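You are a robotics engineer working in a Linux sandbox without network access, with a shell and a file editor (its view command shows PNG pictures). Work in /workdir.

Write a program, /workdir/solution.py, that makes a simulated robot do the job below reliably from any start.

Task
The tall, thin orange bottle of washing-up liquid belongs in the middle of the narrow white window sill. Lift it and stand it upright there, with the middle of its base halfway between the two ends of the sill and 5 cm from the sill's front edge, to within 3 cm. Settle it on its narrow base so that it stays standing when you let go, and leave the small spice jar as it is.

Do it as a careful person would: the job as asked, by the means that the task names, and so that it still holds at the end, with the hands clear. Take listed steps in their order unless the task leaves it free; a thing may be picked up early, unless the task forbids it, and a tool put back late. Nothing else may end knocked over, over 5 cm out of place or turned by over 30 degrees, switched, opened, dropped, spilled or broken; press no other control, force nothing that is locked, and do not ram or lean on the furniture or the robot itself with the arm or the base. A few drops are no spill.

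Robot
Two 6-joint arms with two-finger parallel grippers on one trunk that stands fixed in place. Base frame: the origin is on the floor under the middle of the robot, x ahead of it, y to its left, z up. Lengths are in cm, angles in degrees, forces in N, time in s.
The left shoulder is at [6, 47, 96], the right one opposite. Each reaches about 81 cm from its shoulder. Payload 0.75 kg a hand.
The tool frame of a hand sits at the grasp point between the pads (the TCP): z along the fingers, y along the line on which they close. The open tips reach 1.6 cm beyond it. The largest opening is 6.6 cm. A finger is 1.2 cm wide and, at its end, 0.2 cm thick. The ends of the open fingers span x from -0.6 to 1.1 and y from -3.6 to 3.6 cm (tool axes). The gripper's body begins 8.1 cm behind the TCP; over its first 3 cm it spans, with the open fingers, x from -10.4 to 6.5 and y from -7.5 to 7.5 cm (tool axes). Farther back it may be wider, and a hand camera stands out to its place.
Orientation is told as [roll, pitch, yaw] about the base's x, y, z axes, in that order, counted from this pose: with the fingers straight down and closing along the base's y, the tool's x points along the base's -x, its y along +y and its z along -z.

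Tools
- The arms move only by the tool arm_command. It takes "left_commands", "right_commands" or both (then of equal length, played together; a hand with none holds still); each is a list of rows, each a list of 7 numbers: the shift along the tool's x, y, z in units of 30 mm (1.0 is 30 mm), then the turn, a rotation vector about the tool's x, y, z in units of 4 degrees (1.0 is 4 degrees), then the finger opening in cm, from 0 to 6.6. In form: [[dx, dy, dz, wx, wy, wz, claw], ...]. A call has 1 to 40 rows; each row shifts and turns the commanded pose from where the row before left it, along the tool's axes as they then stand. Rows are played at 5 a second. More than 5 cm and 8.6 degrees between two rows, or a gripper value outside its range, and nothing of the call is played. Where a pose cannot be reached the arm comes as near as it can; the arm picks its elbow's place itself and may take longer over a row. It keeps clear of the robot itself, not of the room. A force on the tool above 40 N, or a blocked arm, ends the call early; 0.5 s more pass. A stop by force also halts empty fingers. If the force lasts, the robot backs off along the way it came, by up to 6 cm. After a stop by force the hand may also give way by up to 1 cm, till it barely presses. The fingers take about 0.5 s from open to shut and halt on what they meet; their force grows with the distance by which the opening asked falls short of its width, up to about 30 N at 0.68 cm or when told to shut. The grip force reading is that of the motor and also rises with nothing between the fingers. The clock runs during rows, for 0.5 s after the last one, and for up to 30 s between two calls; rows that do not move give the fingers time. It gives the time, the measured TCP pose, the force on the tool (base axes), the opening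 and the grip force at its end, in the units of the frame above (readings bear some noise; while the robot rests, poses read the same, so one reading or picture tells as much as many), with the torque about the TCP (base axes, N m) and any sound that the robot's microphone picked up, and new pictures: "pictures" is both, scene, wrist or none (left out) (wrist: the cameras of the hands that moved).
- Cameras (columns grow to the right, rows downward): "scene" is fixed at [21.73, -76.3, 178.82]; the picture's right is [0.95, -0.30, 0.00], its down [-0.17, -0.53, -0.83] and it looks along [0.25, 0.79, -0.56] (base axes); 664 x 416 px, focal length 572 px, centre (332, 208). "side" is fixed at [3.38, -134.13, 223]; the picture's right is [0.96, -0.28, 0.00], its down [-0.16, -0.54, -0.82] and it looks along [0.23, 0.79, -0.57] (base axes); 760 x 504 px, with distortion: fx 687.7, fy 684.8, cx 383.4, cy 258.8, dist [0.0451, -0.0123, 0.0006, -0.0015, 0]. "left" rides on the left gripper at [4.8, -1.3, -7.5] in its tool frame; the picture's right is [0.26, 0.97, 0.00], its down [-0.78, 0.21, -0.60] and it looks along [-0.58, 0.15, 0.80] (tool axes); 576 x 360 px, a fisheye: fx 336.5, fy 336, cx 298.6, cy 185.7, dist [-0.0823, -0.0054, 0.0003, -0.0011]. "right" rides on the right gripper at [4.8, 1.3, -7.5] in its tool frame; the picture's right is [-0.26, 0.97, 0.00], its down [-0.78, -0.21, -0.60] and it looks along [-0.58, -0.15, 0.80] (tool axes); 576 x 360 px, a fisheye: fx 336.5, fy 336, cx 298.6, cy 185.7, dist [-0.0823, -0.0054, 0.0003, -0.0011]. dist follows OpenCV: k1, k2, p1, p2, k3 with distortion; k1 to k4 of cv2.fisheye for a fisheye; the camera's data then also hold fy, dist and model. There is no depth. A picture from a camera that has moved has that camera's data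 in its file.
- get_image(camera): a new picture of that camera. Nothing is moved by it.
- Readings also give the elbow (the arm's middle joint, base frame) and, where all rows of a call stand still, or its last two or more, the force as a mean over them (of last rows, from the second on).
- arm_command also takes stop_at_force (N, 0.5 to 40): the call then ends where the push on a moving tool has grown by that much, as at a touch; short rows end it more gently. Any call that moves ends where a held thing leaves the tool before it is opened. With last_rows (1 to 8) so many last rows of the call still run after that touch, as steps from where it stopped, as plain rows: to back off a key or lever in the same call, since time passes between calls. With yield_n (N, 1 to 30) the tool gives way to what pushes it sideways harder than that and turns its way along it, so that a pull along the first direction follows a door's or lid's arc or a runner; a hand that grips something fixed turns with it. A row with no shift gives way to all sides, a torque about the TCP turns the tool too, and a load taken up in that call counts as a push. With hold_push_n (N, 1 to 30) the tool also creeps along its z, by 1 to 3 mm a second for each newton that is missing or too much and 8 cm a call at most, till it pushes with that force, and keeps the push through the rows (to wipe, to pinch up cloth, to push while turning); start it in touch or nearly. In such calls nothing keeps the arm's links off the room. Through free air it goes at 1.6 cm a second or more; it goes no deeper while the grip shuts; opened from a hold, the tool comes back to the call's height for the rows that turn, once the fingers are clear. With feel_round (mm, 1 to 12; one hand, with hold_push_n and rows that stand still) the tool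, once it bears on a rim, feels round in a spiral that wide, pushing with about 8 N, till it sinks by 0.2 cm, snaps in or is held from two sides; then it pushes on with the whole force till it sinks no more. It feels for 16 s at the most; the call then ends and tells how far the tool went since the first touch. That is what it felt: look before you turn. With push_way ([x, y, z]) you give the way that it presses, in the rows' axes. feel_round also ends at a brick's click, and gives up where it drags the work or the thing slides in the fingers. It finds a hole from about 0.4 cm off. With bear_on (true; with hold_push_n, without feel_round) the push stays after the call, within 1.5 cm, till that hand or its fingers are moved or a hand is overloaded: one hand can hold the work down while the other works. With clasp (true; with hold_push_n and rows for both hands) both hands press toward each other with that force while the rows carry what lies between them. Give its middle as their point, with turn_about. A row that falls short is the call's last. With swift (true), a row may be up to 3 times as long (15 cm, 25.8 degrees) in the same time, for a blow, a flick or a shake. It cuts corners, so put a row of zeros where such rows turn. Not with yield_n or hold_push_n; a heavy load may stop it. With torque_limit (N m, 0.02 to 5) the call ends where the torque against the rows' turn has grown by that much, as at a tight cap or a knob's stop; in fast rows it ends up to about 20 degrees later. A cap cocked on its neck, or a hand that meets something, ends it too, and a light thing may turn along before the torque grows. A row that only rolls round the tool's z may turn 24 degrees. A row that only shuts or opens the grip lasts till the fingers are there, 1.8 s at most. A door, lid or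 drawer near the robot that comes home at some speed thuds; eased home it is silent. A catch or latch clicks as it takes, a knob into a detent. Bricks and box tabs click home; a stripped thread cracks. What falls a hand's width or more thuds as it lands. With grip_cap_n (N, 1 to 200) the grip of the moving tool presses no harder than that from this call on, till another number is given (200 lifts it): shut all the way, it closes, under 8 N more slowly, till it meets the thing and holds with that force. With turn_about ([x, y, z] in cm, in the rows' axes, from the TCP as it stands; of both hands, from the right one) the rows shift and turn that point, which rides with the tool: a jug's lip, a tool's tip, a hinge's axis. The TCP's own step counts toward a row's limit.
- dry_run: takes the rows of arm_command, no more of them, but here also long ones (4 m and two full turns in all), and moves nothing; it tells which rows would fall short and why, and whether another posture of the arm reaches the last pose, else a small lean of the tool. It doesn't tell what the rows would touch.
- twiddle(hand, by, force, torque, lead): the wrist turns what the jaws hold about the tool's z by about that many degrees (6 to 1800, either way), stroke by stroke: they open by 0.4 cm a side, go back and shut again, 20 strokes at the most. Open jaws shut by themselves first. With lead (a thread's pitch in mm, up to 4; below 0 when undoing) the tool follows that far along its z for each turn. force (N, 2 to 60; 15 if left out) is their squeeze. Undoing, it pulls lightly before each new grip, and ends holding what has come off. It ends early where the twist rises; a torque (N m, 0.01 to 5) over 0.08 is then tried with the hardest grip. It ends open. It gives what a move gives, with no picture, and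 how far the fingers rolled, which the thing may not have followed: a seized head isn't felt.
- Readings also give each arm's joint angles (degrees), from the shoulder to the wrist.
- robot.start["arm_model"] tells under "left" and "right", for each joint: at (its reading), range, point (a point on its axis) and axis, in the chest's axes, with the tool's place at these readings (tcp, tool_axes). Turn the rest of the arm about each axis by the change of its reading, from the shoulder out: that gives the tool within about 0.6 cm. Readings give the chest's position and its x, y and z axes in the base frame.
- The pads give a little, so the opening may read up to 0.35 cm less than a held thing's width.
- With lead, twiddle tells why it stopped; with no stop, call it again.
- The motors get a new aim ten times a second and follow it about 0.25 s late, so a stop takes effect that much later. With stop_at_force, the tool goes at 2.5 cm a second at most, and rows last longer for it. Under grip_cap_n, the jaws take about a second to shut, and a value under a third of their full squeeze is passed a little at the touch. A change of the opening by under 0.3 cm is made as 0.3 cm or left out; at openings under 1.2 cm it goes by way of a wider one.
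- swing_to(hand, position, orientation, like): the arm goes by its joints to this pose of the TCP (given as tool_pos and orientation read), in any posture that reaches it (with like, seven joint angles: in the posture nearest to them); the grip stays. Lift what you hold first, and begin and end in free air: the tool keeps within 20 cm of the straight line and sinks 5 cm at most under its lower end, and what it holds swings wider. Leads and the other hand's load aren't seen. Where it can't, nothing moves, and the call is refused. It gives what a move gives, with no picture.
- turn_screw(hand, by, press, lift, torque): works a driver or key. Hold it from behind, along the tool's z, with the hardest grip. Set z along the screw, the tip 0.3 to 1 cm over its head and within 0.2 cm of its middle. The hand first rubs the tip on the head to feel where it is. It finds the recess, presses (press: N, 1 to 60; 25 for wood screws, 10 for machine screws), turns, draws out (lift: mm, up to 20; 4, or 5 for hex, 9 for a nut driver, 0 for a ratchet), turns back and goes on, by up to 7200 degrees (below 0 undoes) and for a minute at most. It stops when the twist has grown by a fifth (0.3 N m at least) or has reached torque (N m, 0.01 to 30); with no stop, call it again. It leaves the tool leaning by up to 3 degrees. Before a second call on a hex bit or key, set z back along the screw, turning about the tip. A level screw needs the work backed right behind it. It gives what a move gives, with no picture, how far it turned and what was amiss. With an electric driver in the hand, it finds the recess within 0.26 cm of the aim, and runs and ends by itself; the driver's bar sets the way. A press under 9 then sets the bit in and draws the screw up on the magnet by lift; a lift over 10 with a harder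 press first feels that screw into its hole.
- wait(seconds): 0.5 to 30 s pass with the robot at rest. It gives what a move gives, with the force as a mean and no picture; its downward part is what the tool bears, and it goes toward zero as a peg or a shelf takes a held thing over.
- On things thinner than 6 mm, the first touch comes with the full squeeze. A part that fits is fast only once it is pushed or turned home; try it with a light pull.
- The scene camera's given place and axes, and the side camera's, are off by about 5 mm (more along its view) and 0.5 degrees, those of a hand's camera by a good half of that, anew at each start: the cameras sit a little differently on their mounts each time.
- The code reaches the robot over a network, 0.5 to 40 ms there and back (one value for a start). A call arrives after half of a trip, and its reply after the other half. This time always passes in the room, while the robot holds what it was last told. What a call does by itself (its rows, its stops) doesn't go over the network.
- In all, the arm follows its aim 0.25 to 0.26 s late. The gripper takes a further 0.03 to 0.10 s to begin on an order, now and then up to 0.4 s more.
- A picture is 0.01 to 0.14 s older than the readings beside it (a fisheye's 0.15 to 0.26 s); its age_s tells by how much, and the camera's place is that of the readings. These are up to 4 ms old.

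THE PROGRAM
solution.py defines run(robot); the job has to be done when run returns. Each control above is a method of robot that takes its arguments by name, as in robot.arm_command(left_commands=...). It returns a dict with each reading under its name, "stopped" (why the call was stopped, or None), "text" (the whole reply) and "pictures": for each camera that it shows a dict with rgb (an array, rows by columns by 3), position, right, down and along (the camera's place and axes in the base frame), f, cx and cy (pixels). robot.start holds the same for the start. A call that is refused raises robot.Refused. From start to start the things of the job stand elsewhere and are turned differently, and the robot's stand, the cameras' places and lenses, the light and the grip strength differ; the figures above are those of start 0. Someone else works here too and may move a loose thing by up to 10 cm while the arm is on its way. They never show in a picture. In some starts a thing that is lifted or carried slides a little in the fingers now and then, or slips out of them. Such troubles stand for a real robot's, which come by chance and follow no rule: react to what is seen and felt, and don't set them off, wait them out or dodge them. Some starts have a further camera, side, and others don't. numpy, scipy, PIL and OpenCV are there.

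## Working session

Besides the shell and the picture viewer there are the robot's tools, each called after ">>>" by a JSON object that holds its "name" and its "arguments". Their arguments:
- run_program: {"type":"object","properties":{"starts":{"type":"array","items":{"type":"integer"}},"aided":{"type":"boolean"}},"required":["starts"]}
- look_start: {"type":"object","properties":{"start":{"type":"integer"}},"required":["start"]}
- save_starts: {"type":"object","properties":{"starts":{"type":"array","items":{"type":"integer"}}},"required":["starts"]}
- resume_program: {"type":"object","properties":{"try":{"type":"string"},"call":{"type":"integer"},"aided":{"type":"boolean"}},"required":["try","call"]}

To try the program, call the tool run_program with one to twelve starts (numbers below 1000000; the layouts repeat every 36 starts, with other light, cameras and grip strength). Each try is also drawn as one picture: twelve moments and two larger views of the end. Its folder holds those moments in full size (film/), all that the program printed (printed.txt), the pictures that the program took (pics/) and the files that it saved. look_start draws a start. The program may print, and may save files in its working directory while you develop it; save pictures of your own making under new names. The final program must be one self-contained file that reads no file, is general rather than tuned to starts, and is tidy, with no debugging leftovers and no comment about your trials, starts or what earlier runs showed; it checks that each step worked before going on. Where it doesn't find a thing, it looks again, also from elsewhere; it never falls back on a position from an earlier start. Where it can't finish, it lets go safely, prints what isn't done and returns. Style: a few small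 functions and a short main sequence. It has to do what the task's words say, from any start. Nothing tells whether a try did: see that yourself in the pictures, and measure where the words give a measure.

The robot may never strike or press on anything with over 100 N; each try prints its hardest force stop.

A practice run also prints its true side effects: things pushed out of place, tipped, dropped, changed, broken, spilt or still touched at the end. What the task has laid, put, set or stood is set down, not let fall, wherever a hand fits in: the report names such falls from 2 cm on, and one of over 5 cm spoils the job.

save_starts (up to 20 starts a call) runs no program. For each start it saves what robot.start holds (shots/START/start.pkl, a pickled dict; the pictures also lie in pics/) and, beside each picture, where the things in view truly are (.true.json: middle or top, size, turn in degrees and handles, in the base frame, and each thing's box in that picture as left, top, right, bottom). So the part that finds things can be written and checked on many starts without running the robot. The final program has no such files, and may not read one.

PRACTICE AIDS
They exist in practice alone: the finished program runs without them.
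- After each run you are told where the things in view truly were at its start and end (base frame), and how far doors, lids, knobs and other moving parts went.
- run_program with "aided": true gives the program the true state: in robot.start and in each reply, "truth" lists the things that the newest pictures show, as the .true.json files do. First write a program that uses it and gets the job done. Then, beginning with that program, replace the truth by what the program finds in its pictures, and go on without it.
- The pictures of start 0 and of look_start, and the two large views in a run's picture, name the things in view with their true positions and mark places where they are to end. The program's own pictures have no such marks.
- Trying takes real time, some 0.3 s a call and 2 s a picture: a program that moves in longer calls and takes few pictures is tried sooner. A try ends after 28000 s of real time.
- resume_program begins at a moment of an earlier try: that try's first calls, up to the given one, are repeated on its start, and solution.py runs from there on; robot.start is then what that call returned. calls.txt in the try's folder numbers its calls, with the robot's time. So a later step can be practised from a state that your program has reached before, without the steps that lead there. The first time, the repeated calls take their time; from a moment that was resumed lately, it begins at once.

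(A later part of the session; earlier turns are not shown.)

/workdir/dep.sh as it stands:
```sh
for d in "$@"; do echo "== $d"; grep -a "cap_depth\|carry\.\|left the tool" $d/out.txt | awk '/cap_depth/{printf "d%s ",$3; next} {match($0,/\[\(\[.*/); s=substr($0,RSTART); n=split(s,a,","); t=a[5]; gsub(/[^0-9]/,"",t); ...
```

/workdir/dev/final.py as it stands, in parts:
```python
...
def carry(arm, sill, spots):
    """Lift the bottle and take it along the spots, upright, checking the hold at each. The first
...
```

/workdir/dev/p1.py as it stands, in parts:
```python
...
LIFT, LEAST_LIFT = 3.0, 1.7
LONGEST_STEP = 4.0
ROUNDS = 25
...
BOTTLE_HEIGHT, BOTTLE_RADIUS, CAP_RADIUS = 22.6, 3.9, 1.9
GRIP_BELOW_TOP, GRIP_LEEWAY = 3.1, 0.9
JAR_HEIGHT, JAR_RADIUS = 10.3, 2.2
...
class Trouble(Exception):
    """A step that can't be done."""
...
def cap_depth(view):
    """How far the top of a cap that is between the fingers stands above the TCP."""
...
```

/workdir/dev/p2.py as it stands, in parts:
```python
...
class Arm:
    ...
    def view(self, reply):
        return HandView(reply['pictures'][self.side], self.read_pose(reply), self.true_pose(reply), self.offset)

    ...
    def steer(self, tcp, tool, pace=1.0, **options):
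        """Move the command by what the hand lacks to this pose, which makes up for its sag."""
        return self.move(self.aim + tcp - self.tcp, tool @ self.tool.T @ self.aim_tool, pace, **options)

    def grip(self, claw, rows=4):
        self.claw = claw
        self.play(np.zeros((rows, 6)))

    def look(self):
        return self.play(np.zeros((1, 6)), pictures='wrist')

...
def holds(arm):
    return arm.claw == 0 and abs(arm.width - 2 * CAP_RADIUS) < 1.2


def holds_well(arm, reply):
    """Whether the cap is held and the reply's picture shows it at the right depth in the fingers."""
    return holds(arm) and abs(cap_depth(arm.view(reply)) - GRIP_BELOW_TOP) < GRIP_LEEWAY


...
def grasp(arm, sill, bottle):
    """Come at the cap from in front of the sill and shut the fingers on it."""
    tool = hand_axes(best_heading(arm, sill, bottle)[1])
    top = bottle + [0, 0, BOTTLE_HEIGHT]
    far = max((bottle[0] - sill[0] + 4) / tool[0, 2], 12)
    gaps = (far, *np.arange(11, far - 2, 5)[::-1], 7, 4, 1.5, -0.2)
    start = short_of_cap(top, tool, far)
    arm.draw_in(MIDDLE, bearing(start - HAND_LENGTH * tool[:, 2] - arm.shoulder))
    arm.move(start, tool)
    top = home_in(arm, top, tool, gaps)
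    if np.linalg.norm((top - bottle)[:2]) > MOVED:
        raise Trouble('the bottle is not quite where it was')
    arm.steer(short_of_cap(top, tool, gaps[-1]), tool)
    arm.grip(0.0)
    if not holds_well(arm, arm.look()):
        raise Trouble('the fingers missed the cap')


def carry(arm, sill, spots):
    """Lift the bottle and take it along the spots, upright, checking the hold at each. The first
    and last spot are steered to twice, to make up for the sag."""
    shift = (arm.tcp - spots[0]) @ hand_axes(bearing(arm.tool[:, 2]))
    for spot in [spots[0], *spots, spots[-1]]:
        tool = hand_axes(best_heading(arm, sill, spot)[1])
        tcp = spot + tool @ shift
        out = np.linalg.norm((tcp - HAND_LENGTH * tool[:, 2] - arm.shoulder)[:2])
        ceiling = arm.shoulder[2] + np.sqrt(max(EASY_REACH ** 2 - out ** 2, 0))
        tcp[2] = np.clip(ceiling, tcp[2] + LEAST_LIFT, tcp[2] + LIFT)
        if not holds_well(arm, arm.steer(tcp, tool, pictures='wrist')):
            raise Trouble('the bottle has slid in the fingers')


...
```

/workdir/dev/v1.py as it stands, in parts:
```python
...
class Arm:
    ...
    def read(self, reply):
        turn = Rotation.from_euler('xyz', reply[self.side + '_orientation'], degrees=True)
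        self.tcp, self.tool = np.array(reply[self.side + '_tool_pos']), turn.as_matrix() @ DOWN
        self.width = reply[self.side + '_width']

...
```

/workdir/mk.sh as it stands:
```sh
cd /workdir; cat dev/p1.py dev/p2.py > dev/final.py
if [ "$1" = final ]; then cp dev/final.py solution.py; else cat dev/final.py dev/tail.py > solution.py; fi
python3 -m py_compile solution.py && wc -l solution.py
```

```bash
cd /workdir && sh dep.sh runs/020_*; grep -a "grasp.look\|carry\." runs/020_start697/out.txt | cut -c1-170 | head -20; grep -a -A22 -m1 "cap_depth -\?[01]\." runs/020_start5/out.txt | cut -c1-190
```

```text
== runs/020_start256
d2.92 (2.1 t1) d2.93 (0.1 t0) d0.24 d3.0 (2.2 t1) d2.95 (2.7 t0) d3.02 (2.8 t0) d2.96 (3.4 t0) d3.0 (3.2 t0) d2.97 (3.2 t0) d2.91 (3.1 t0) d2.98 (3.1 t0) d2.96 (3.0 t0) d3.01 (3.1 t0) d2.96 (3.2 t0) d2.97 (3.1 t0) d2.9 (3.1 t0) d2.89 (3.1 t0) d2.92 (3.1 t0) d2.98 (3.2 t0) d3.02 (3.2 t0) d2.94 (2.9 t1) d2.95 (3.1 t1) d2.97 (2.8 t0) d2.96 
== runs/020_start5
d3.0 (2.0 t1) d3.01 (3.0 t1) d2.94 (3.3 t1) d3.0 (3.2 t0) d2.93 (3.2 t1) d2.89 (2.6 t1) d2.97 (0.1 t3) d-0.26 d3.18 (2.3 t1) d3.12 (2.9 t0) d3.17 (3.2 t0) d3.2 (3.3 t1) d3.12 (3.0 t0) d3.11 (3.0 t0) d3.1 (3.0 t0) d3.06 (3.1 t0) d3.11 (2.9 t0) d3.12 (2.9 t0) d3.14 (3.1 t0) d3.13 (2.7 t0) d3.08 (2.9 t0) d3.17 (2.9 t1) d3.14 (2.8 t1) d3.08 (2.7 t1) d3.14 (1.4 t1) d3.1 (1.6 t1) d3.11 (1.6 t1) d3.1 
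== runs/020_start6
d3.09 (1.4 t0) d2.6 (1.7 t0) d2.61 (1.9 t0) d2.53 (2.3 t0) d2.52 (2.4 t0) d2.52 (2.3 t0) d2.58 (2.4 t1) d2.53 (2.5 t1) d2.57 (2.0 t1) d2.72 (1.9 t1) d2.66 (1.9 t1) d2.63 (1.8 t1) d2.65 (1.8 t1) d2.71 (1.6 t1) d2.73 (1.6 t1) d2.74 (0.9 t0) d2.69 (1.1 t1) d2.74 (1.0 t1) d2.75 
== runs/020_start697
d3.01 (2.1 t1) d3.0 (2.8 t1) d2.99 (2.6 t1) d3.04 (2.6 t1) d3.05 (2.7 t1) d3.04 (3.8 t2) d3.02 (3.4 t2) d2.87 (2.7 t1) d2.85 (2.7 t1) d2.89 (2.4 t1) d2.89 (2.4 t1) d2.9 (2.6 t1) d2.84 (2.6 t1) d2.89 (2.8 t1) d2.89 
63 grasp.look l t 80.3 tcp [ 42.5  10.4 122.5] sag -0.3 tilt 0.3 F 10 w 3.82 20 q [  58   -2  100 -100   37  105]  [([42.1, 10.0, 114.2], -173.0, 0)]
64 carry.steer.move l t 81.7 tcp [ 42.7  10.2 124.6] sag -1.3 tilt 0.9 F 19 w 3.82 20 q [ 58  -2  95 -93  37  97]  [([42.3, 9.9, 116.2], -173.0, 1)]
65 carry.steer.move l t 82.5 tcp [ 42.6  10.2 125.2] sag -1.5 tilt 0.3 F 17 w 3.82 20 q [ 59  -2  94 -93  38  96]  [([42.3, 9.9, 116.9], -173.0, 1)]
66 carry.steer.move l t 83.2 tcp [ 42.4  10.  125. ] sag -1.9 tilt 0.5 F 14 w 3.82 19 q [ 59  -2  94 -93  38  96]  [([42.0, 9.7, 116.7], -173.0, 1)]
67 carry.steer.move l t 84.2 tcp [ 41.4  10.  125. ] sag -2.4 tilt 0.6 F 18 w 3.82 20 q [ 60  -4  96 -93  38  96]  [([41.0, 9.7, 116.7], -174.0, 1)]
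68 carry.steer.move l t 84.9 tcp [ 41.2  10.  125.1] sag -2.8 tilt 0.3 F 14 w 3.82 20 q [ 60  -4  96 -93  38  97]  [([40.9, 9.6, 116.8], -174.0, 1)]
69 carry.steer.move l t 86.0 tcp [ 40.8   9.5 126.2] sag -2.0 tilt 0.9 F 15 w 3.82 20 q [ 61  -4  94 -93  37  96]  [([40.6, 9.0, 117.9], -175.0, 2)]
70 carry.steer.move l t 87.7 tcp [ 40.6   7.8 126.2] sag -1.3 tilt 0.9 F 17 w 3.59 20 q [ 62  -2  92 -92  36  96]  [([40.3, 7.3, 117.5], -178.0, 2)]
71 carry.steer.move l t 88.8 tcp [ 40.8   5.6 125.5] sag -1.3 tilt 0.2 F 20 w 3.59 20 q [ 62   2  89 -92  37  95]  [([40.4, 5.3, 116.8], -179.0, 1)]
72 carry.steer.move l t 90.1 tcp [ 40.7   2.8 125.5] sag -1.2 tilt 0.4 F 20 w 3.59 20 q [ 64   6  84 -90  36  92]  [([40.2, 2.5, 116.8], 179.0, 1)]
73 carry.steer.move l t 91.5 tcp [ 40.3  -0.2 125.3] sag -1.4 tilt 0.1 F 22 w 3.59 20 q [ 65  10  79 -89  35  91]  [([39.8, -0.5, 116.5], 177.0, 1)]
74 carry.steer.move l t 92.8 tcp [ 39.9  -3.7 125.3] sag -1.6 tilt 0.2 F 23 w 3.59 20 q [ 67  15  71 -86  35  88]  [([39.4, -4.1, 116.5], 174.0, 1)]
75 carry.steer.move l t 94.4 tcp [ 39.7  -7.8 125.5] sag -1.6 tilt 0.3 F 26 w 3.59 20 q [ 68  23  59 -79  35  79]  [([39.3, -8.2, 116.7], 173.0, 1)]
76 carry.steer.move l t 95.3 tcp [ 39.3  -9.5 125.6] sag -1.5 tilt 0.1 F 25 w 3.59 21 q [ 69  25  55 -74  33  75]  [([38.7, -9.8, 116.7], 170.0, 1)]
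77 carry.steer.move l t 96.1 tcp [ 39.2  -9.6 125.7] sag -1.3 tilt 0.4 F 6 w 3.59 20 q [ 69  25  55 -75  32  76]  [([38.6, -10.0, 116.9], 169.0, 1)]
  >> cap_depth -0.26
63 clear_hand.set_down.steer.move l t 82.7 tcp [ 42.7  36.3 126.4] sag -0.1 tilt 1.0 F 3 w 3.52 33 q [ 38 -28 116 -89  45  91]  
64 clear_hand.set_down.steer.move l t 83.8 tcp [ 42.8  36.1 126.4] sag 0.4 tilt 0.9 F 11 w 3.52 33 q [ 38 -28 116 -89  44  91]  
65 clear_hand.set_down.steer.move l t 85.0 tcp [ 42.7  36.4 126.4] sag 0.9 tilt 1.1 F 17 w 3.52 33 q [ 38 -28 116 -89  45  91]  
66 clear_hand.set_down.steer.move l t 86.1 tcp [ 42.5  36.6 126.4] sag 1.4 tilt 1.4 F 21 w 3.52 34 q [ 38 -28 117 -90  45  92]  
67 clear_hand.set_down.steer.move l t 87.4 tcp [ 42.4  36.6 126.4] sag 1.9 tilt 1.1 F 11 w 3.52 33 q [ 38 -28 117 -89  46  91]  
68 clear_hand.set_down.move l t 89.1 tcp [ 42.4  36.6 126.4] sag 0.0 tilt 0.9 F 2 w 3.52 33 q [ 38 -28 116 -88  46  91]  
69 clear_hand.set_down.grip l t 90.0 tcp [ 42.4  36.6 126.4] sag 0.0 tilt 1.0 F 2 w 3.52 20 q [ 38 -28 116 -88  46  91]  
70 clear_hand.set_down.grip l t 91.0 tcp [ 42.4  36.6 126.4] sag 0.0 tilt 0.7 F 2 w 3.84 0 q [ 38 -28 116 -88  46  90]  
71 clear_hand.set_down.grip l t 92.1 tcp [ 42.4  36.6 126.4] sag 0.0 tilt 0.7 F 5 w 4.74 0 q [ 38 -28 116 -88  46  90]  
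72 clear_hand.grip l t 93.7 tcp [ 42.4  36.6 126.4] sag 0.0 tilt 0.7 F 2 w 6.6 0 q [ 38 -28 116 -88  46  90]  [([42.3, 37.0, 114.1], -159.0, 0)]
73 clear_hand.steer.move l t 94.6 tcp [ 42.4  36.6 127.7] sag -0.1 tilt 0.3 F 13 w 6.6 0 q [ 38 -28 114 -86  46  86]  [([42.3, 37.0, 114.1], -159.0, 0)]
74 clear_hand.steer.move l t 95.4 tcp [ 42.4  36.6 128.3] sag -0.2 tilt 0.4 F 13 w 6.6 0 q [ 38 -28 112 -84  46  84]  [([42.3, 37.0, 114.1], -159.0, 0)]
75 clear_hand.steer.move l t 96.4 tcp [ 42.   36.3 129. ] sag -0.5 tilt 0.8 F 10 w 6.6 0 q [ 40 -28 110 -82  48  80]  [([42.3, 37.0, 114.1], -159.0, 0)]
76 clear_hand.steer.move l t 97.3 tcp [ 40.7  36.1 129.6] sag -0.3 tilt 0.3 F 14 w 6.6 0 q [ 42 -30 111 -82  50  81]  [([42.3, 37.0, 114.1], -159.0, 0)]
77 clear_hand.steer.move l t 98.5 tcp [ 38.4  36.  129.4] sag -0.2 tilt 0.3 F 13 w 6.6 0 q [ 47 -33 113 -84  56  81]  [([42.3, 37.0, 114.1], -159.0, 0)]
78 clear_hand.steer.move l t 100.0 tcp [ 34.4  35.4 129.5] sag -0.1 tilt 0.2 F 12 w 6.6 0 q [ 59 -36 115 -85  67  80]  [([42.3, 37.0, 114.1], -159.0, 0)]
79 clear_hand.draw_in.move l t 104.2 tcp [ 15.2  31.9 120.5] sag -0.5 tilt 53.4 F 9 w 6.6 0 q [ 61 -50 106  -2  87   1]  
84 locate.fixed_views get_image [([42.3, 37.0, 114.1], -159.0, 0)]
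85 locate.fixed_views get_image [([42.3, 37.0, 114.1], -159.0, 0)]
  >> find_lid (array([ 42.4 ,  36.75, 102.95]), 4)
  >> find_lid (array([ 42.59,  52.84, 102.95]), 3)
  >> locate (array([ 42.4 ,  36.75, 102.95]), array([ 42.59,  52.84, 102.95]))
```

```bash
cd /workdir && python3 - <<'E'
p1=open('dev/p1.py').read(); p2=open('dev/p2.py').read()
def rep(a,b):
    global p1,p2
    assert p1.count(a)+p2.count(a)==1,a
    p1=p1.replace(a,b); p2=p2.replace(a,b)
rep("GRIP_BELOW_TOP, GRIP_LEEWAY = 3.1, 0.9","GRIP_BELOW_TOP, GRIP_LEEWAY = 3.6, 1.3")
rep("LONGEST_STEP = 4.0","LONGEST_STEP = 3.0")
rep('''def holds_well(arm, reply):
    """Whether the cap is held and the reply's picture shows it at the right depth in the fingers."""
    return holds(arm) and abs(cap_depth(arm.view(reply)) - GRIP_BELOW_TOP) < GRIP_LEEWAY
''','''def check_hold(arm, reply):
    """Make sure that the fingers have the neck; return how far below the top, by the reply's picture."""
    depth = cap_depth(arm.view(reply))
    if not holds(arm) or abs(depth - GRIP_BELOW_TOP) > GRIP_LEEWAY:
        raise Trouble('the bottle is not held by its neck')
    return depth
''')
rep('''    arm.grip(0.0)
    if not holds_well(arm, arm.look()):
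        raise Trouble('the fingers missed the cap')
''','''    arm.grip(0.0)
''')
rep('''    for spot in [spots[0], *spots, spots[-1]]:
''','''    depth = first_depth = check_hold(arm, arm.look())
    for spot in [spots[0], *spots, spots[-1]]:
''')
rep('''        tcp = spot + tool @ shift
''','''        tcp = spot + tool @ shift + [0, 0, first_depth - depth]
''')
rep('''        if not holds_well(arm, arm.steer(tcp, tool, pictures='wrist')):
            raise Trouble('the bottle has slid in the fingers')
''','''        depth = check_hold(arm, arm.steer(tcp, tool, pictures='wrist'))
''')
open('dev/p1.py','w').write(p1); open('dev/p2.py','w').write(p2)
E
sh mk.sh
```

```text
705 solution.py
```

>>> {"name": "run_program", "arguments": {"starts": [0,5,6,7,11,24,30,31,256,413,697,959], "aided": true}}

```text
start 0: the program ran to its end; ended at 203 s after 167 calls; force stops 0; side effects: none; picture: runs/021_start0/film.png
truly, at the start (base frame, cm): washing-up liquid middle [58.4, 21.5, 114.1], turned -11.0 degrees; fourth window sill top [55.0, -25.0, 103.0], turned -90.0 degrees; lid middle [53.0, 32.9, 112.4], turned 90.0 degrees; spice jar middle [53.0, 32.9, 108.0], turned 90.0 degrees; lid middle [58.4, 21.5, 124.4], turned -11.0 degrees; second window handle middle [57.9, -29.4, 142.7], turned to 0.0 degrees (shut 0.0, open 90.0)
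truly, at the end (base frame, cm): washing-up liquid middle [55.2, -24.9, 114.1], turned -48.0 degrees; fourth window sill top [55.0, -25.0, 103.0], turned -90.0 degrees; lid middle [55.2, -24.9, 124.4], turned -48.0 degrees; lid middle [53.0, 32.9, 112.4], turned 90.0 degrees; spice jar middle [53.0, 32.9, 108.0], turned 90.0 degrees; second window handle middle [57.9, -29.4, 142.7], turned to 0.0 degrees (shut 0.0, open 90.0)
truly, parts that move: second window handle turns from 0 (shut) to 90 (open) degrees: 0 at the start, 0 to 0 on the way, 0 at the end
Done: the bottle stands 1.0 cm from its place.

start 5: the program ran to its end; ended at 136 s after 104 calls; force stops 0; side effects: none; picture: runs/021_start5/film.png
truly, at the start (base frame, cm): washing-up liquid middle [42.3, 43.6, 114.1], turned -150.0 degrees; fourth window sill top [45.0, -10.0, 103.0], turned -90.0 degrees; lid middle [42.7, 52.9, 112.4], turned 90.0 degrees; lid middle [42.3, 43.6, 124.4], turned -150.0 degrees; spice jar middle [42.7, 52.9, 108.0], turned 90.0 degrees
truly, at the end (base frame, cm): washing-up liquid middle [44.3, -9.4, 114.1], turned 145.0 degrees; fourth window sill top [45.0, -10.0, 103.0], turned -90.0 degrees; lid middle [42.7, 52.9, 112.4], turned 90.0 degrees; lid middle [44.3, -9.4, 124.4], turned 145.0 degrees; spice jar middle [42.7, 52.9, 108.0], turned 90.0 degrees; second window handle middle [47.9, -14.4, 142.7], turned to 0.0 degrees (shut 0.0, open 90.0)
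truly, parts that move: second window handle turns from 0 (shut) to 90 (open) degrees: 0 at the start, 0 to 0 on the way, 0 at the end
Done: the bottle stands 0.5 cm from its place.

start 6: the program ran to its end; ended at 127 s after 100 calls; force stops 0; side effects: none; picture: runs/021_start6/film.png
truly, at the start (base frame, cm): washing-up liquid middle [45.5, 16.1, 114.1], turned -112.0 degrees; fourth window sill top [40.0, -10.0, 103.0], turned -90.0 degrees; lid middle [43.2, 35.0, 112.4], turned 90.0 degrees; spice jar middle [43.2, 35.0, 108.0], turned 90.0 degrees; lid middle [45.5, 16.1, 124.4], turned -112.0 degrees; second window handle middle [42.9, -14.4, 142.7], turned to 0.0 degrees (shut 0.0, open 90.0)
truly, at the end (base frame, cm): washing-up liquid middle [38.6, -10.2, 114.1], turned -142.0 degrees; fourth window sill top [40.0, -10.0, 103.0], turned -90.0 degrees; lid middle [43.2, 35.0, 112.4], turned 90.0 degrees; lid middle [38.6, -10.2, 124.4], turned -142.0 degrees; spice jar middle [43.2, 35.0, 108.0], turned 90.0 degrees; second window handle middle [42.9, -14.4, 142.7], turned to 0.0 degrees (shut 0.0, open 90.0)
truly, parts that move: second window handle turns from 0 (shut) to 90 (open) degrees: 0 at the start, 0 to 0 on the way, 0 at the end
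Done: the bottle stands 0.5 cm from its place.

start 7: the program ran to its end; ended at 123 s after 98 calls; force stops 0; side effects: none; picture: runs/021_start7/film.png
truly, at the start (base frame, cm): washing-up liquid middle [47.1, 23.4, 114.1], turned -93.0 degrees; fourth window sill top [45.0, -10.0, 103.0], turned -90.0 degrees; lid middle [43.0, 46.4, 112.4], turned 90.0 degrees; spice jar middle [43.0, 46.4, 108.0], turned 90.0 degrees; lid middle [47.1, 23.4, 124.4], turned -93.0 degrees
truly, at the end (base frame, cm): washing-up liquid middle [44.2, -10.2, 114.2], turned -128.0 degrees; fourth window sill top [45.0, -10.0, 103.0], turned -90.0 degrees; lid middle [43.0, 46.4, 112.4], turned 90.0 degrees; lid middle [44.2, -10.2, 124.5], turned -128.0 degrees; spice jar middle [43.0, 46.4, 108.0], turned 90.0 degrees; second window handle middle [47.9, -14.4, 142.7], turned to 0.0 degrees (shut 0.0, open 90.0)
truly, parts that move: second window handle turns from 0 (shut) to 90 (open) degrees: 0 at the start, 0 to 0 on the way, 0 at the end
Done: the bottle stands 0.4 cm from its place.

start 11: the program ran to its end; ended at 123 s after 95 calls; force stops 0; side effects: none; picture: runs/021_start11/film.png
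truly, at the start (base frame, cm): washing-up liquid middle [42.8, 10.1, 114.1], turned 60.0 degrees; fourth window sill top [40.0, -10.0, 103.0], turned -90.0 degrees; lid middle [38.0, 23.1, 112.4], turned 90.0 degrees; spice jar middle [38.0, 23.1, 108.0], turned 90.0 degrees; lid middle [42.8, 10.1, 124.4], turned 60.0 degrees; second window handle middle [42.9, -14.4, 142.7], turned to 0.0 degrees (shut 0.0, open 90.0)
truly, at the end (base frame, cm): washing-up liquid middle [38.6, -10.5, 114.1], turned 42.0 degrees; fourth window sill top [40.0, -10.0, 103.0], turned -90.0 degrees; lid middle [38.0, 23.1, 112.4], turned 90.0 degrees; spice jar middle [38.0, 23.1, 108.0], turned 90.0 degrees; lid middle [38.6, -10.5, 124.5], turned 42.0 degrees; second window handle middle [42.9, -14.4, 142.7], turned to 0.0 degrees (shut 0.0, open 90.0)
truly, parts that move: second window handle turns from 0 (shut) to 90 (open) degrees: 0 at the start, 0 to 0 on the way, 0 at the end
Done: the bottle stands 0.6 cm from its place.

start 24: the program ran to its end; ended at 231 s after 191 calls; force stops 0; side effects: none; picture: runs/021_start24/film.png
truly, at the start (base frame, cm): washing-up liquid middle [48.5, 8.7, 114.1], turned 103.0 degrees; fourth window sill top [50.0, -20.0, 103.0], turned -90.0 degrees; lid middle [48.0, 39.1, 112.4], turned 90.0 degrees; spice jar middle [48.0, 39.1, 108.0], turned 90.0 degrees; second window handle middle [52.9, -24.4, 142.7], turned to 0.0 degrees (shut 0.0, open 90.0); lid middle [48.5, 8.7, 124.4], turned 103.0 degrees
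truly, at the end (base frame, cm): washing-up liquid middle [49.4, -20.6, 114.1], turned 84.0 degrees; fourth window sill top [50.0, -20.0, 103.0], turned -90.0 degrees; lid middle [49.4, -20.6, 124.5], turned 84.0 degrees; lid middle [48.0, 39.1, 112.4], turned 90.0 degrees; spice jar middle [48.0, 39.1, 108.0], turned 90.0 degrees; second window handle middle [52.9, -24.4, 142.7], turned to 0.0 degrees (shut 0.0, open 90.0)
truly, parts that move: second window handle turns from 0 (shut) to 90 (open) degrees: 0 at the start, 0 to 0 on the way, 0 at the end
Starting over: the bottle is not held by its neck.
Done: the bottle stands 0.8 cm from its place.

start 30: the program ran to its end; ended at 126 s after 100 calls; force stops 0; side effects: none; picture: runs/021_start30/film.png
truly, at the start (base frame, cm): washing-up liquid middle [44.0, 5.8, 114.1], turned -160.0 degrees; fourth window sill top [45.0, -15.0, 103.0], turned -90.0 degrees; lid middle [43.0, 35.3, 112.4], turned 90.0 degrees; spice jar middle [43.0, 35.3, 108.0], turned 90.0 degrees; second window handle middle [47.9, -19.4, 142.7], turned to 0.0 degrees (shut 0.0, open 90.0); lid middle [44.0, 5.8, 124.4], turned -160.0 degrees
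truly, at the end (base frame, cm): washing-up liquid middle [44.0, -14.4, 114.1], turned -174.0 degrees; fourth window sill top [45.0, -15.0, 103.0], turned -90.0 degrees; lid middle [43.0, 35.3, 112.4], turned 90.0 degrees; spice jar middle [43.0, 35.3, 108.0], turned 90.0 degrees; lid middle [44.0, -14.4, 124.4], turned -174.0 degrees; second window handle middle [47.9, -19.4, 142.7], turned to 0.0 degrees (shut 0.0, open 90.0)
truly, parts that move: second window handle turns from 0 (shut) to 90 (open) degrees: 0 at the start, 0 to 0 on the way, 0 at the end
Done: the bottle stands 0.1 cm from its place.

start 31: the program ran to its end; ended at 125 s after 98 calls; force stops 0; side effects: none; picture: runs/021_start31/film.png
truly, at the start (base frame, cm): washing-up liquid middle [42.5, 19.9, 114.1], turned 8.0 degrees; fourth window sill top [40.0, -5.0, 103.0], turned -90.0 degrees; lid middle [38.0, 33.4, 112.4], turned 90.0 degrees; spice jar middle [38.0, 33.4, 108.0], turned 90.0 degrees; lid middle [42.5, 19.9, 124.4], turned 8.0 degrees
truly, at the end (base frame, cm): washing-up liquid middle [39.4, -5.1, 114.1], turned -14.0 degrees; fourth window sill top [40.0, -5.0, 103.0], turned -90.0 degrees; lid middle [38.0, 33.4, 112.4], turned 90.0 degrees; spice jar middle [38.0, 33.4, 108.0], turned 90.0 degrees; lid middle [39.4, -5.1, 124.4], turned -14.0 degrees; second window handle middle [42.9, -9.4, 142.7], turned to 0.0 degrees (shut 0.0, open 90.0)
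truly, parts that move: second window handle turns from 0 (shut) to 90 (open) degrees: 0 at the start, 0 to 0 on the way, 0 at the end
Done: the bottle stands 0.3 cm from its place.

start 256: the program ran to its end; ended at 139 s after 106 calls; force stops 0; side effects: none; picture: runs/021_start256/film.png
truly, at the start (base frame, cm): washing-up liquid middle [41.7, 32.7, 114.1], turned -149.0 degrees; fourth window sill top [40.0, -10.0, 103.0], turned -90.0 degrees; lid middle [38.0, 42.5, 112.4], turned 90.0 degrees; spice jar middle [38.0, 42.5, 108.0], turned 90.0 degrees; lid middle [41.7, 32.7, 124.4], turned -148.0 degrees; second window handle middle [42.9, -14.4, 142.7], turned to 0.0 degrees (shut 0.0, open 90.0)
truly, at the end (base frame, cm): washing-up liquid middle [38.9, -10.4, 114.1], turned 166.0 degrees; fourth window sill top [40.0, -10.0, 103.0], turned -90.0 degrees; lid middle [38.0, 42.5, 112.4], turned 90.0 degrees; lid middle [38.9, -10.4, 124.4], turned 166.0 degrees; spice jar middle [38.0, 42.5, 108.0], turned 90.0 degrees; second window handle middle [42.9, -14.4, 142.7], turned to 0.0 degrees (shut 0.0, open 90.0)
truly, parts that move: second window handle turns from 0 (shut) to 90 (open) degrees: 0 at the start, 0 to 0 on the way, 0 at the end
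Done: the bottle stands 0.7 cm from its place.

start 413: the program ran to its end; ended at 247 s after 200 calls; force stops 0; side effects: none; picture: runs/021_start413/film.png
truly, at the start (base frame, cm): washing-up liquid middle [40.0, 26.1, 114.1], turned 31.0 degrees; fourth window sill top [40.0, -15.0, 103.0], turned -90.0 degrees; lid middle [38.0, 34.9, 112.4], turned 90.0 degrees; spice jar middle [38.0, 34.9, 108.0], turned 90.0 degrees; lid middle [40.0, 26.1, 124.4], turned 31.0 degrees; second window handle middle [42.9, -19.4, 142.7], turned to 0.0 degrees (shut 0.0, open 90.0)
truly, at the end (base frame, cm): washing-up liquid middle [38.9, -15.6, 114.1], turned -13.0 degrees; fourth window sill top [40.0, -15.0, 103.0], turned -90.0 degrees; lid middle [38.0, 34.9, 112.4], turned 90.0 degrees; lid middle [38.9, -15.6, 124.4], turned -13.0 degrees; spice jar middle [38.0, 34.9, 108.0], turned 90.0 degrees; second window handle middle [42.9, -19.4, 142.7], turned to 0.0 degrees (shut 0.0, open 90.0)
truly, parts that move: second window handle turns from 0 (shut) to 90 (open) degrees: 0 at the start, 0 to 0 on the way, 0 at the end
Starting over: the bottle is not held by its neck.
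Done: the bottle stands 0.5 cm from its place.

start 697: the program ran to its end; ended at 179 s after 144 calls; force stops 0; side effects: none; picture: runs/021_start697/film.png
truly, at the start (base frame, cm): washing-up liquid middle [42.1, 10.0, 114.1], turned -173.0 degrees; lid middle [38.0, 28.1, 112.4], turned 90.0 degrees; spice jar middle [38.0, 28.1, 108.0], turned 90.0 degrees; lid middle [42.1, 10.0, 124.4], turned -173.0 degrees; second window handle middle [42.9, -14.4, 142.7], turned to 0.0 degrees (shut 0.0, open 90.0)
truly, at the end (base frame, cm): washing-up liquid middle [38.9, -10.0, 114.1], turned 162.0 degrees; fourth window sill top [40.0, -10.0, 103.0], turned -90.0 degrees; lid middle [38.0, 28.1, 112.4], turned 90.0 degrees; spice jar middle [38.0, 28.1, 108.0], turned 90.0 degrees; lid middle [38.9, -10.0, 124.5], turned 163.0 degrees; second window handle middle [42.9, -14.4, 142.7], turned to 0.0 degrees (shut 0.0, open 90.0)
truly, parts that move: second window handle turns from 0 (shut) to 90 (open) degrees: 0 at the start, 0 to 0 on the way, 0 at the end
Starting over: the bottle is not held by its neck.
Done: the bottle stands 0.1 cm from its place.

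start 959: the program ran to its end; ended at 117 s after 95 calls; force stops 0; side effects: none; picture: runs/021_start959/film.png
truly, at the start (base frame, cm): washing-up liquid middle [48.2, 7.4, 114.1], turned 163.0 degrees; fourth window sill top [45.0, -5.0, 103.0], turned -90.0 degrees; lid middle [43.0, 27.0, 112.4], turned 90.0 degrees; spice jar middle [43.0, 27.0, 108.0], turned 90.0 degrees; lid middle [48.2, 7.4, 124.4], turned 163.0 degrees
truly, at the end (base frame, cm): washing-up liquid middle [44.4, -4.7, 114.1], turned 152.0 degrees; fourth window sill top [45.0, -5.0, 103.0], turned -90.0 degrees; lid middle [43.0, 27.0, 112.4], turned 90.0 degrees; spice jar middle [43.0, 27.0, 108.0], turned 90.0 degrees; lid middle [44.4, -4.7, 124.4], turned 152.0 degrees; second window handle middle [47.9, -9.4, 142.7], turned to 0.0 degrees (shut 0.0, open 90.0)
truly, parts that move: second window handle turns from 0 (shut) to 90 (open) degrees: 0 at the start, 0 to 0 on the way, 0 at the end
Done: the bottle stands 0.6 cm from its place.
```

```bash
cd /workdir && cat > dep.py <<'E'
import re,sys
for d in sys.argv[1:]:
    out=[];z=t=w=None
    for l in open(d+'/out.txt',errors='ignore'):
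        if 'left the tool' in l: out.append('LOST')
        m=re.search(r'\[\(\[[-\d.]+, [-\d.]+, ([\d.]+)\], [-\d.]+, (\d+)',l)
        if ' carry.' in l:
            z,t=(float(m[1])-114.1,int(m[2])) if m else (float('nan'),-1); w=re.search(r' w ([\d.]+)',l)[1]
        if 'cap_depth' in l: out.append('%.1f/%.1f%s'%(float(l.split()[2]),z,'' if t<2 else '^%d'%t))
        if '>> plan' in l: out.append('\n  |')
    print(d,' '.join(out))
E
python3 dep.py runs/021_*
```

```text
runs/021_start0 
  | 3.4/0.1 3.4/1.6^2 3.4/2.7 3.5/2.3 3.3/2.5 3.3/2.9 3.4/2.9 3.4/3.3 3.4/4.1 3.4/2.7 3.5/2.8 3.4/2.6 3.4/2.6 3.3/2.5 3.3/2.3 3.4/1.8 3.4/1.8 
  | 3.5/0.1 3.4/0.2^3 3.5/1.2^3 3.4/1.7^3 3.4/1.0^3 3.4/1.1^3 3.5/3.0^3 3.4/3.2^3 3.4/3.1^2 3.3/3.2^3 3.0/2.8^2 3.0/3.1^2 3.0/2.8^2 3.0/3.3^2 3.0/3.0^2
runs/021_start11 
  | 3.8/0.1 3.9/1.8 3.9/2.4 3.9/2.6 3.8/3.2 3.9/3.3 3.9/3.4 3.8/3.6 3.8/3.1 3.8/2.9 3.8/3.1 3.8/3.0 3.8/3.0 3.8/3.1 3.8/2.5 3.8/2.4 3.8/2.2
runs/021_start24 
  | 3.5/0.1 2.9/1.3 2.9/1.6 2.9/2.7 2.8/2.8^2 2.8/2.2^2 2.7/2.1 2.7/2.3 2.7/2.1 2.7/2.1 
  | 3.7/0.1 2.9/0.1 1.7/0.6 
  | 3.5/0.1 2.9/0.9 2.9/2.7 2.9/2.7 2.9/0.9 2.9/3.0 2.9/2.8 2.8/3.1 2.9/3.1 2.9/3.1 2.8/3.0 2.9/3.4 2.8/2.8 2.9/2.7
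runs/021_start256 
  | 3.3/0.1 3.4/1.9 3.3/2.7 3.4/2.7 3.4/2.9 3.3/2.9^2 3.3/2.9 3.3/3.1 3.3/2.9^2 3.2/2.7 3.3/2.9 3.3/2.6 3.3/2.8^2 3.3/2.8^2 3.2/2.7^2 3.3/2.7^2 3.3/2.8^2 3.2/2.7 3.3/2.9^2 3.3/2.7 3.3/2.7 3.2/2.7^2 3.3/2.7
runs/021_start30 
  | 3.6/0.1 3.7/1.6 3.6/1.8 3.6/2.0 3.6/2.4 3.6/3.3 3.6/3.2 3.6/3.3 3.6/3.2 3.6/3.4 3.6/3.2 3.6/3.2 3.6/3.1 3.5/2.9
runs/021_start31 
  | 3.5/0.1 3.6/2.2 3.6/2.3 3.6/2.8 3.6/3.5 3.6/3.3 3.6/3.3 3.5/2.7 3.5/2.9 3.5/3.1 3.6/2.9 3.6/3.0 3.6/2.9 3.5/3.0 3.6/3.0 3.6/2.9 3.6/2.9
runs/021_start413 
  | 3.4/0.1 3.5/1.9^3 3.5/2.5^2 3.5/2.8^2 3.5/3.2^2 3.5/3.3 -0.8/0.2^6 
  | 3.2/0.1 3.3/1.7^2 3.4/2.5^2 3.3/2.7 3.2/3.1 3.3/3.6^2 3.3/2.8^2 3.3/2.7^2 3.3/2.8^2 3.3/2.8^2 3.3/2.6^2 3.4/2.7^2 3.3/2.5^2 3.3/2.7^2 3.4/2.7^2 
  | 3.4/0.1 3.4/1.8 3.4/2.2 3.4/2.3 3.4/3.1 3.5/3.1 3.4/3.2 3.4/3.3 3.4/3.1 3.4/3.3 3.4/3.2 3.4/3.2
runs/021_start5 
  | 3.6/0.1 3.6/2.4 3.6/2.7 3.6/3.0 3.5/3.0 3.5/3.4 3.5/3.0 3.5/3.1 3.5/3.3^2 3.4/3.2^2 3.4/3.0^2 3.5/3.2^2 3.5/3.1^2 3.5/3.1^2 3.5/3.2^2 3.5/2.9^2 3.5/3.1^2 3.5/3.0^2 3.5/3.1^3 3.4/2.9^2 3.4/3.1^2 3.5/2.2^3 3.5/1.6^3 3.4/1.8^3 3.4/1.8^3
runs/021_start6 
  | 4.0/0.1 3.7/1.8 3.6/2.2 3.6/2.4 3.7/3.4 3.6/3.1 3.6/3.2 3.6/3.1 3.7/3.4 3.5/2.8 3.7/2.7 3.6/2.9 3.7/2.7 3.6/2.6 3.7/2.6 3.6/2.6 3.6/2.5 3.6/2.0 3.6/1.6 3.6/1.7
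runs/021_start697 
  | 3.4/0.1 1.9/0.1 
  | 3.4/0.1 3.6/1.7^5 3.5/1.9^5 3.6/2.2^5 3.6/3.0^4 3.5/3.0^5 3.5/3.6^4 3.6/2.5^4 3.6/2.6^4 3.6/2.6^5 3.4/2.3^2 3.3/2.5^2 3.3/2.4^2 3.4/2.2 3.4/2.6^2 3.4/2.5
runs/021_start7 
  | 3.1/0.1 2.3/0.6 2.3/2.6 2.3/2.5 2.3/2.7 2.4/2.7 2.4/2.9 2.3/3.3 2.3/2.9 2.4/2.6 2.5/2.6^2 2.5/2.2^2 2.5/2.4^2 2.5/2.4^2 2.5/2.3^2 2.5/2.3^2 2.5/2.4^2 2.5/1.2^2 2.5/0.9^2 2.5/1.1^2
runs/021_start959 
  | 3.6/0.1 3.6/1.7 3.2/1.9 3.2/2.2 3.3/2.9 3.3/3.2 3.2/3.0 3.2/4.2^2 3.2/2.9 3.2/2.8 3.2/2.7 3.2/2.8 3.2/2.8 3.2/2.8
```

```bash
cd /workdir && grep -a -B4 -A13 -m1 "cap_depth -0" runs/021_start413/out.txt | cut -c1-185; echo; grep -a "carry\.\|set_down\|clear_hand.grip" runs/021_start697/out.txt | sed -n 12,18p | cut -c1-185;  sed -i 's/^GRIP_BELOW_TOP, GRIP_LEEWAY = 3.6, 1.3/GRIP_BELOW_TOP, GRIP_LEEWAY = 3.3, 1.0/' dev/p1.py && sh mk.sh
```

```text
  >> cap_depth 3.49
63 carry.steer.move l t 84.4 tcp [ 39.3  23.4 125. ] sag -1.0 tilt 0.8 F 17 w 4.04 27 q [ 55 -22 115 -92  45  97]  [([39.5, 23.6, 117.4], 26.0, 1)]
  >> cap_depth 3.46
64 carry.steer.move l t 86.1 tcp [ 39.4  21.2 125.4] sag -0.1 tilt 1.2 F 10 w 3.9 27 q [ 56 -20 112 -93  43  96]  [([40.6, 22.1, 114.3], 24.0, 6)]
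  >> cap_depth -0.76
65 clear_hand.set_down.steer.move l t 87.0 tcp [ 39.4  21.3 125.4] sag 0.4 tilt 1.0 F 8 w 3.9 27 q [ 56 -20 112 -93  43  96]  
66 clear_hand.set_down.steer.move l t 88.0 tcp [ 39.4  21.3 125.4] sag 0.9 tilt 0.9 F 9 w 3.89 27 q [ 56 -20 112 -93  43  96]  
67 clear_hand.set_down.steer.move l t 88.9 tcp [ 39.3  21.4 125.4] sag 1.4 tilt 0.5 F 9 w 3.89 27 q [ 56 -20 112 -92  43  95]  
68 clear_hand.set_down.steer.move l t 89.8 tcp [ 39.3  21.4 125.4] sag 1.9 tilt 0.5 F 16 w 3.9 28 q [ 56 -20 112 -92  43  96]  
69 clear_hand.set_down.steer.move l t 90.7 tcp [ 39.3  21.3 125.4] sag 2.4 tilt 0.5 F 19 w 3.9 27 q [ 56 -20 112 -92  43  96]  
70 clear_hand.set_down.move l t 92.5 tcp [ 39.4  21.4 125.4] sag 0.0 tilt 0.5 F 4 w 3.9 27 q [ 56 -20 112 -92  43  96]  
71 clear_hand.set_down.grip l t 93.4 tcp [ 39.4  21.4 125.4] sag 0.0 tilt 0.5 F 4 w 3.92 17 q [ 56 -20 112 -92  43  96]  
72 clear_hand.set_down.grip l t 94.3 tcp [ 39.4  21.4 125.4] sag 0.0 tilt 0.5 F 4 w 4.22 1 q [ 56 -20 112 -92  43  96]  
73 clear_hand.set_down.grip l t 95.3 tcp [ 39.4  21.4 125.4] sag 0.0 tilt 0.5 F 4 w 5.13 1 q [ 56 -20 112 -92  43  96]  
74 clear_hand.grip l t 96.6 tcp [ 39.4  21.4 125.4] sag 0.0 tilt 0.5 F 4 w 6.6 0 q [ 56 -20 112 -92  43  96]  [([40.7, 22.9, 114.2], 23.0, 2)]
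75 clear_hand.steer.move l t 97.5 tcp [ 39.4  21.3 126.3] sag -0.6 tilt 0.8 F 11 w 6.6 0 q [ 56 -20 110 -88  43  90]  [([40.7, 22.9, 114.2], 23.0, 2)]
76 clear_hand.steer.move l t 98.5 tcp [ 39.3  21.3 127.6] sag -0.4 tilt 0.3 F 12 w 6.6 0 q [ 56 -20 108 -86  43  88]  [([40.5, 23.4, 114.2], 23.0, 1)]
77 clear_hand.steer.move l t 99.4 tcp [ 39.1  21.3 127.9] sag -1.0 tilt 0.5 F 8 w 6.6 0 q [ 57 -20 107 -86  44  87]  [([40.6, 23.2, 114.2], 23.0, 1)]

74 clear_hand.grip l t 93.6 tcp [ 42.3  10.1 124.3] sag -0.1 tilt 0.6 F 4 w 6.59 0 q [ 59  -2  96 -97  38 102]  [([42.1, 9.9, 114.1], -174.0, 0)]
103 carry.look l t 130.9 tcp [ 42.3  10.  122.1] sag -0.4 tilt 0.3 F 9 w 3.98 20 q [  59   -2   99 -101   38  106]  [([42.1, 9.8, 114.2], -174.0, 0)]
104 carry.steer.move l t 132.8 tcp [ 42.6   9.7 123.9] sag -1.6 tilt 1.1 F 15 w 3.74 20 q [ 58  -1  95 -94  37  98]  [([42.5, 10.0, 115.8], 180.0, 5)]
105 carry.steer.move l t 133.7 tcp [ 42.5   9.8 124.1] sag -2.3 tilt 0.8 F 13 w 3.74 20 q [ 59  -1  95 -94  38  98]  [([42.5, 10.0, 116.0], -180.0, 5)]
106 carry.steer.move l t 134.7 tcp [ 42.1   9.5 124.4] sag -2.8 tilt 0.9 F 13 w 3.74 20 q [ 59  -2  95 -94  38  97]  [([42.1, 9.8, 116.3], 180.0, 5)]
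107 carry.steer.move l t 135.6 tcp [ 41.1  10.  125.2] sag -2.4 tilt 0.8 F 19 w 3.74 20 q [ 60  -4  96 -95  38  99]  [([41.1, 10.0, 117.1], 179.0, 4)]
108 carry.steer.move l t 136.4 tcp [ 40.8   9.8 125.2] sag -2.0 tilt 0.4 F 11 w 3.74 20 q [ 60  -4  96 -95  38  98]  [([40.9, 10.0, 117.1], 179.0, 5)]
705 solution.py
```

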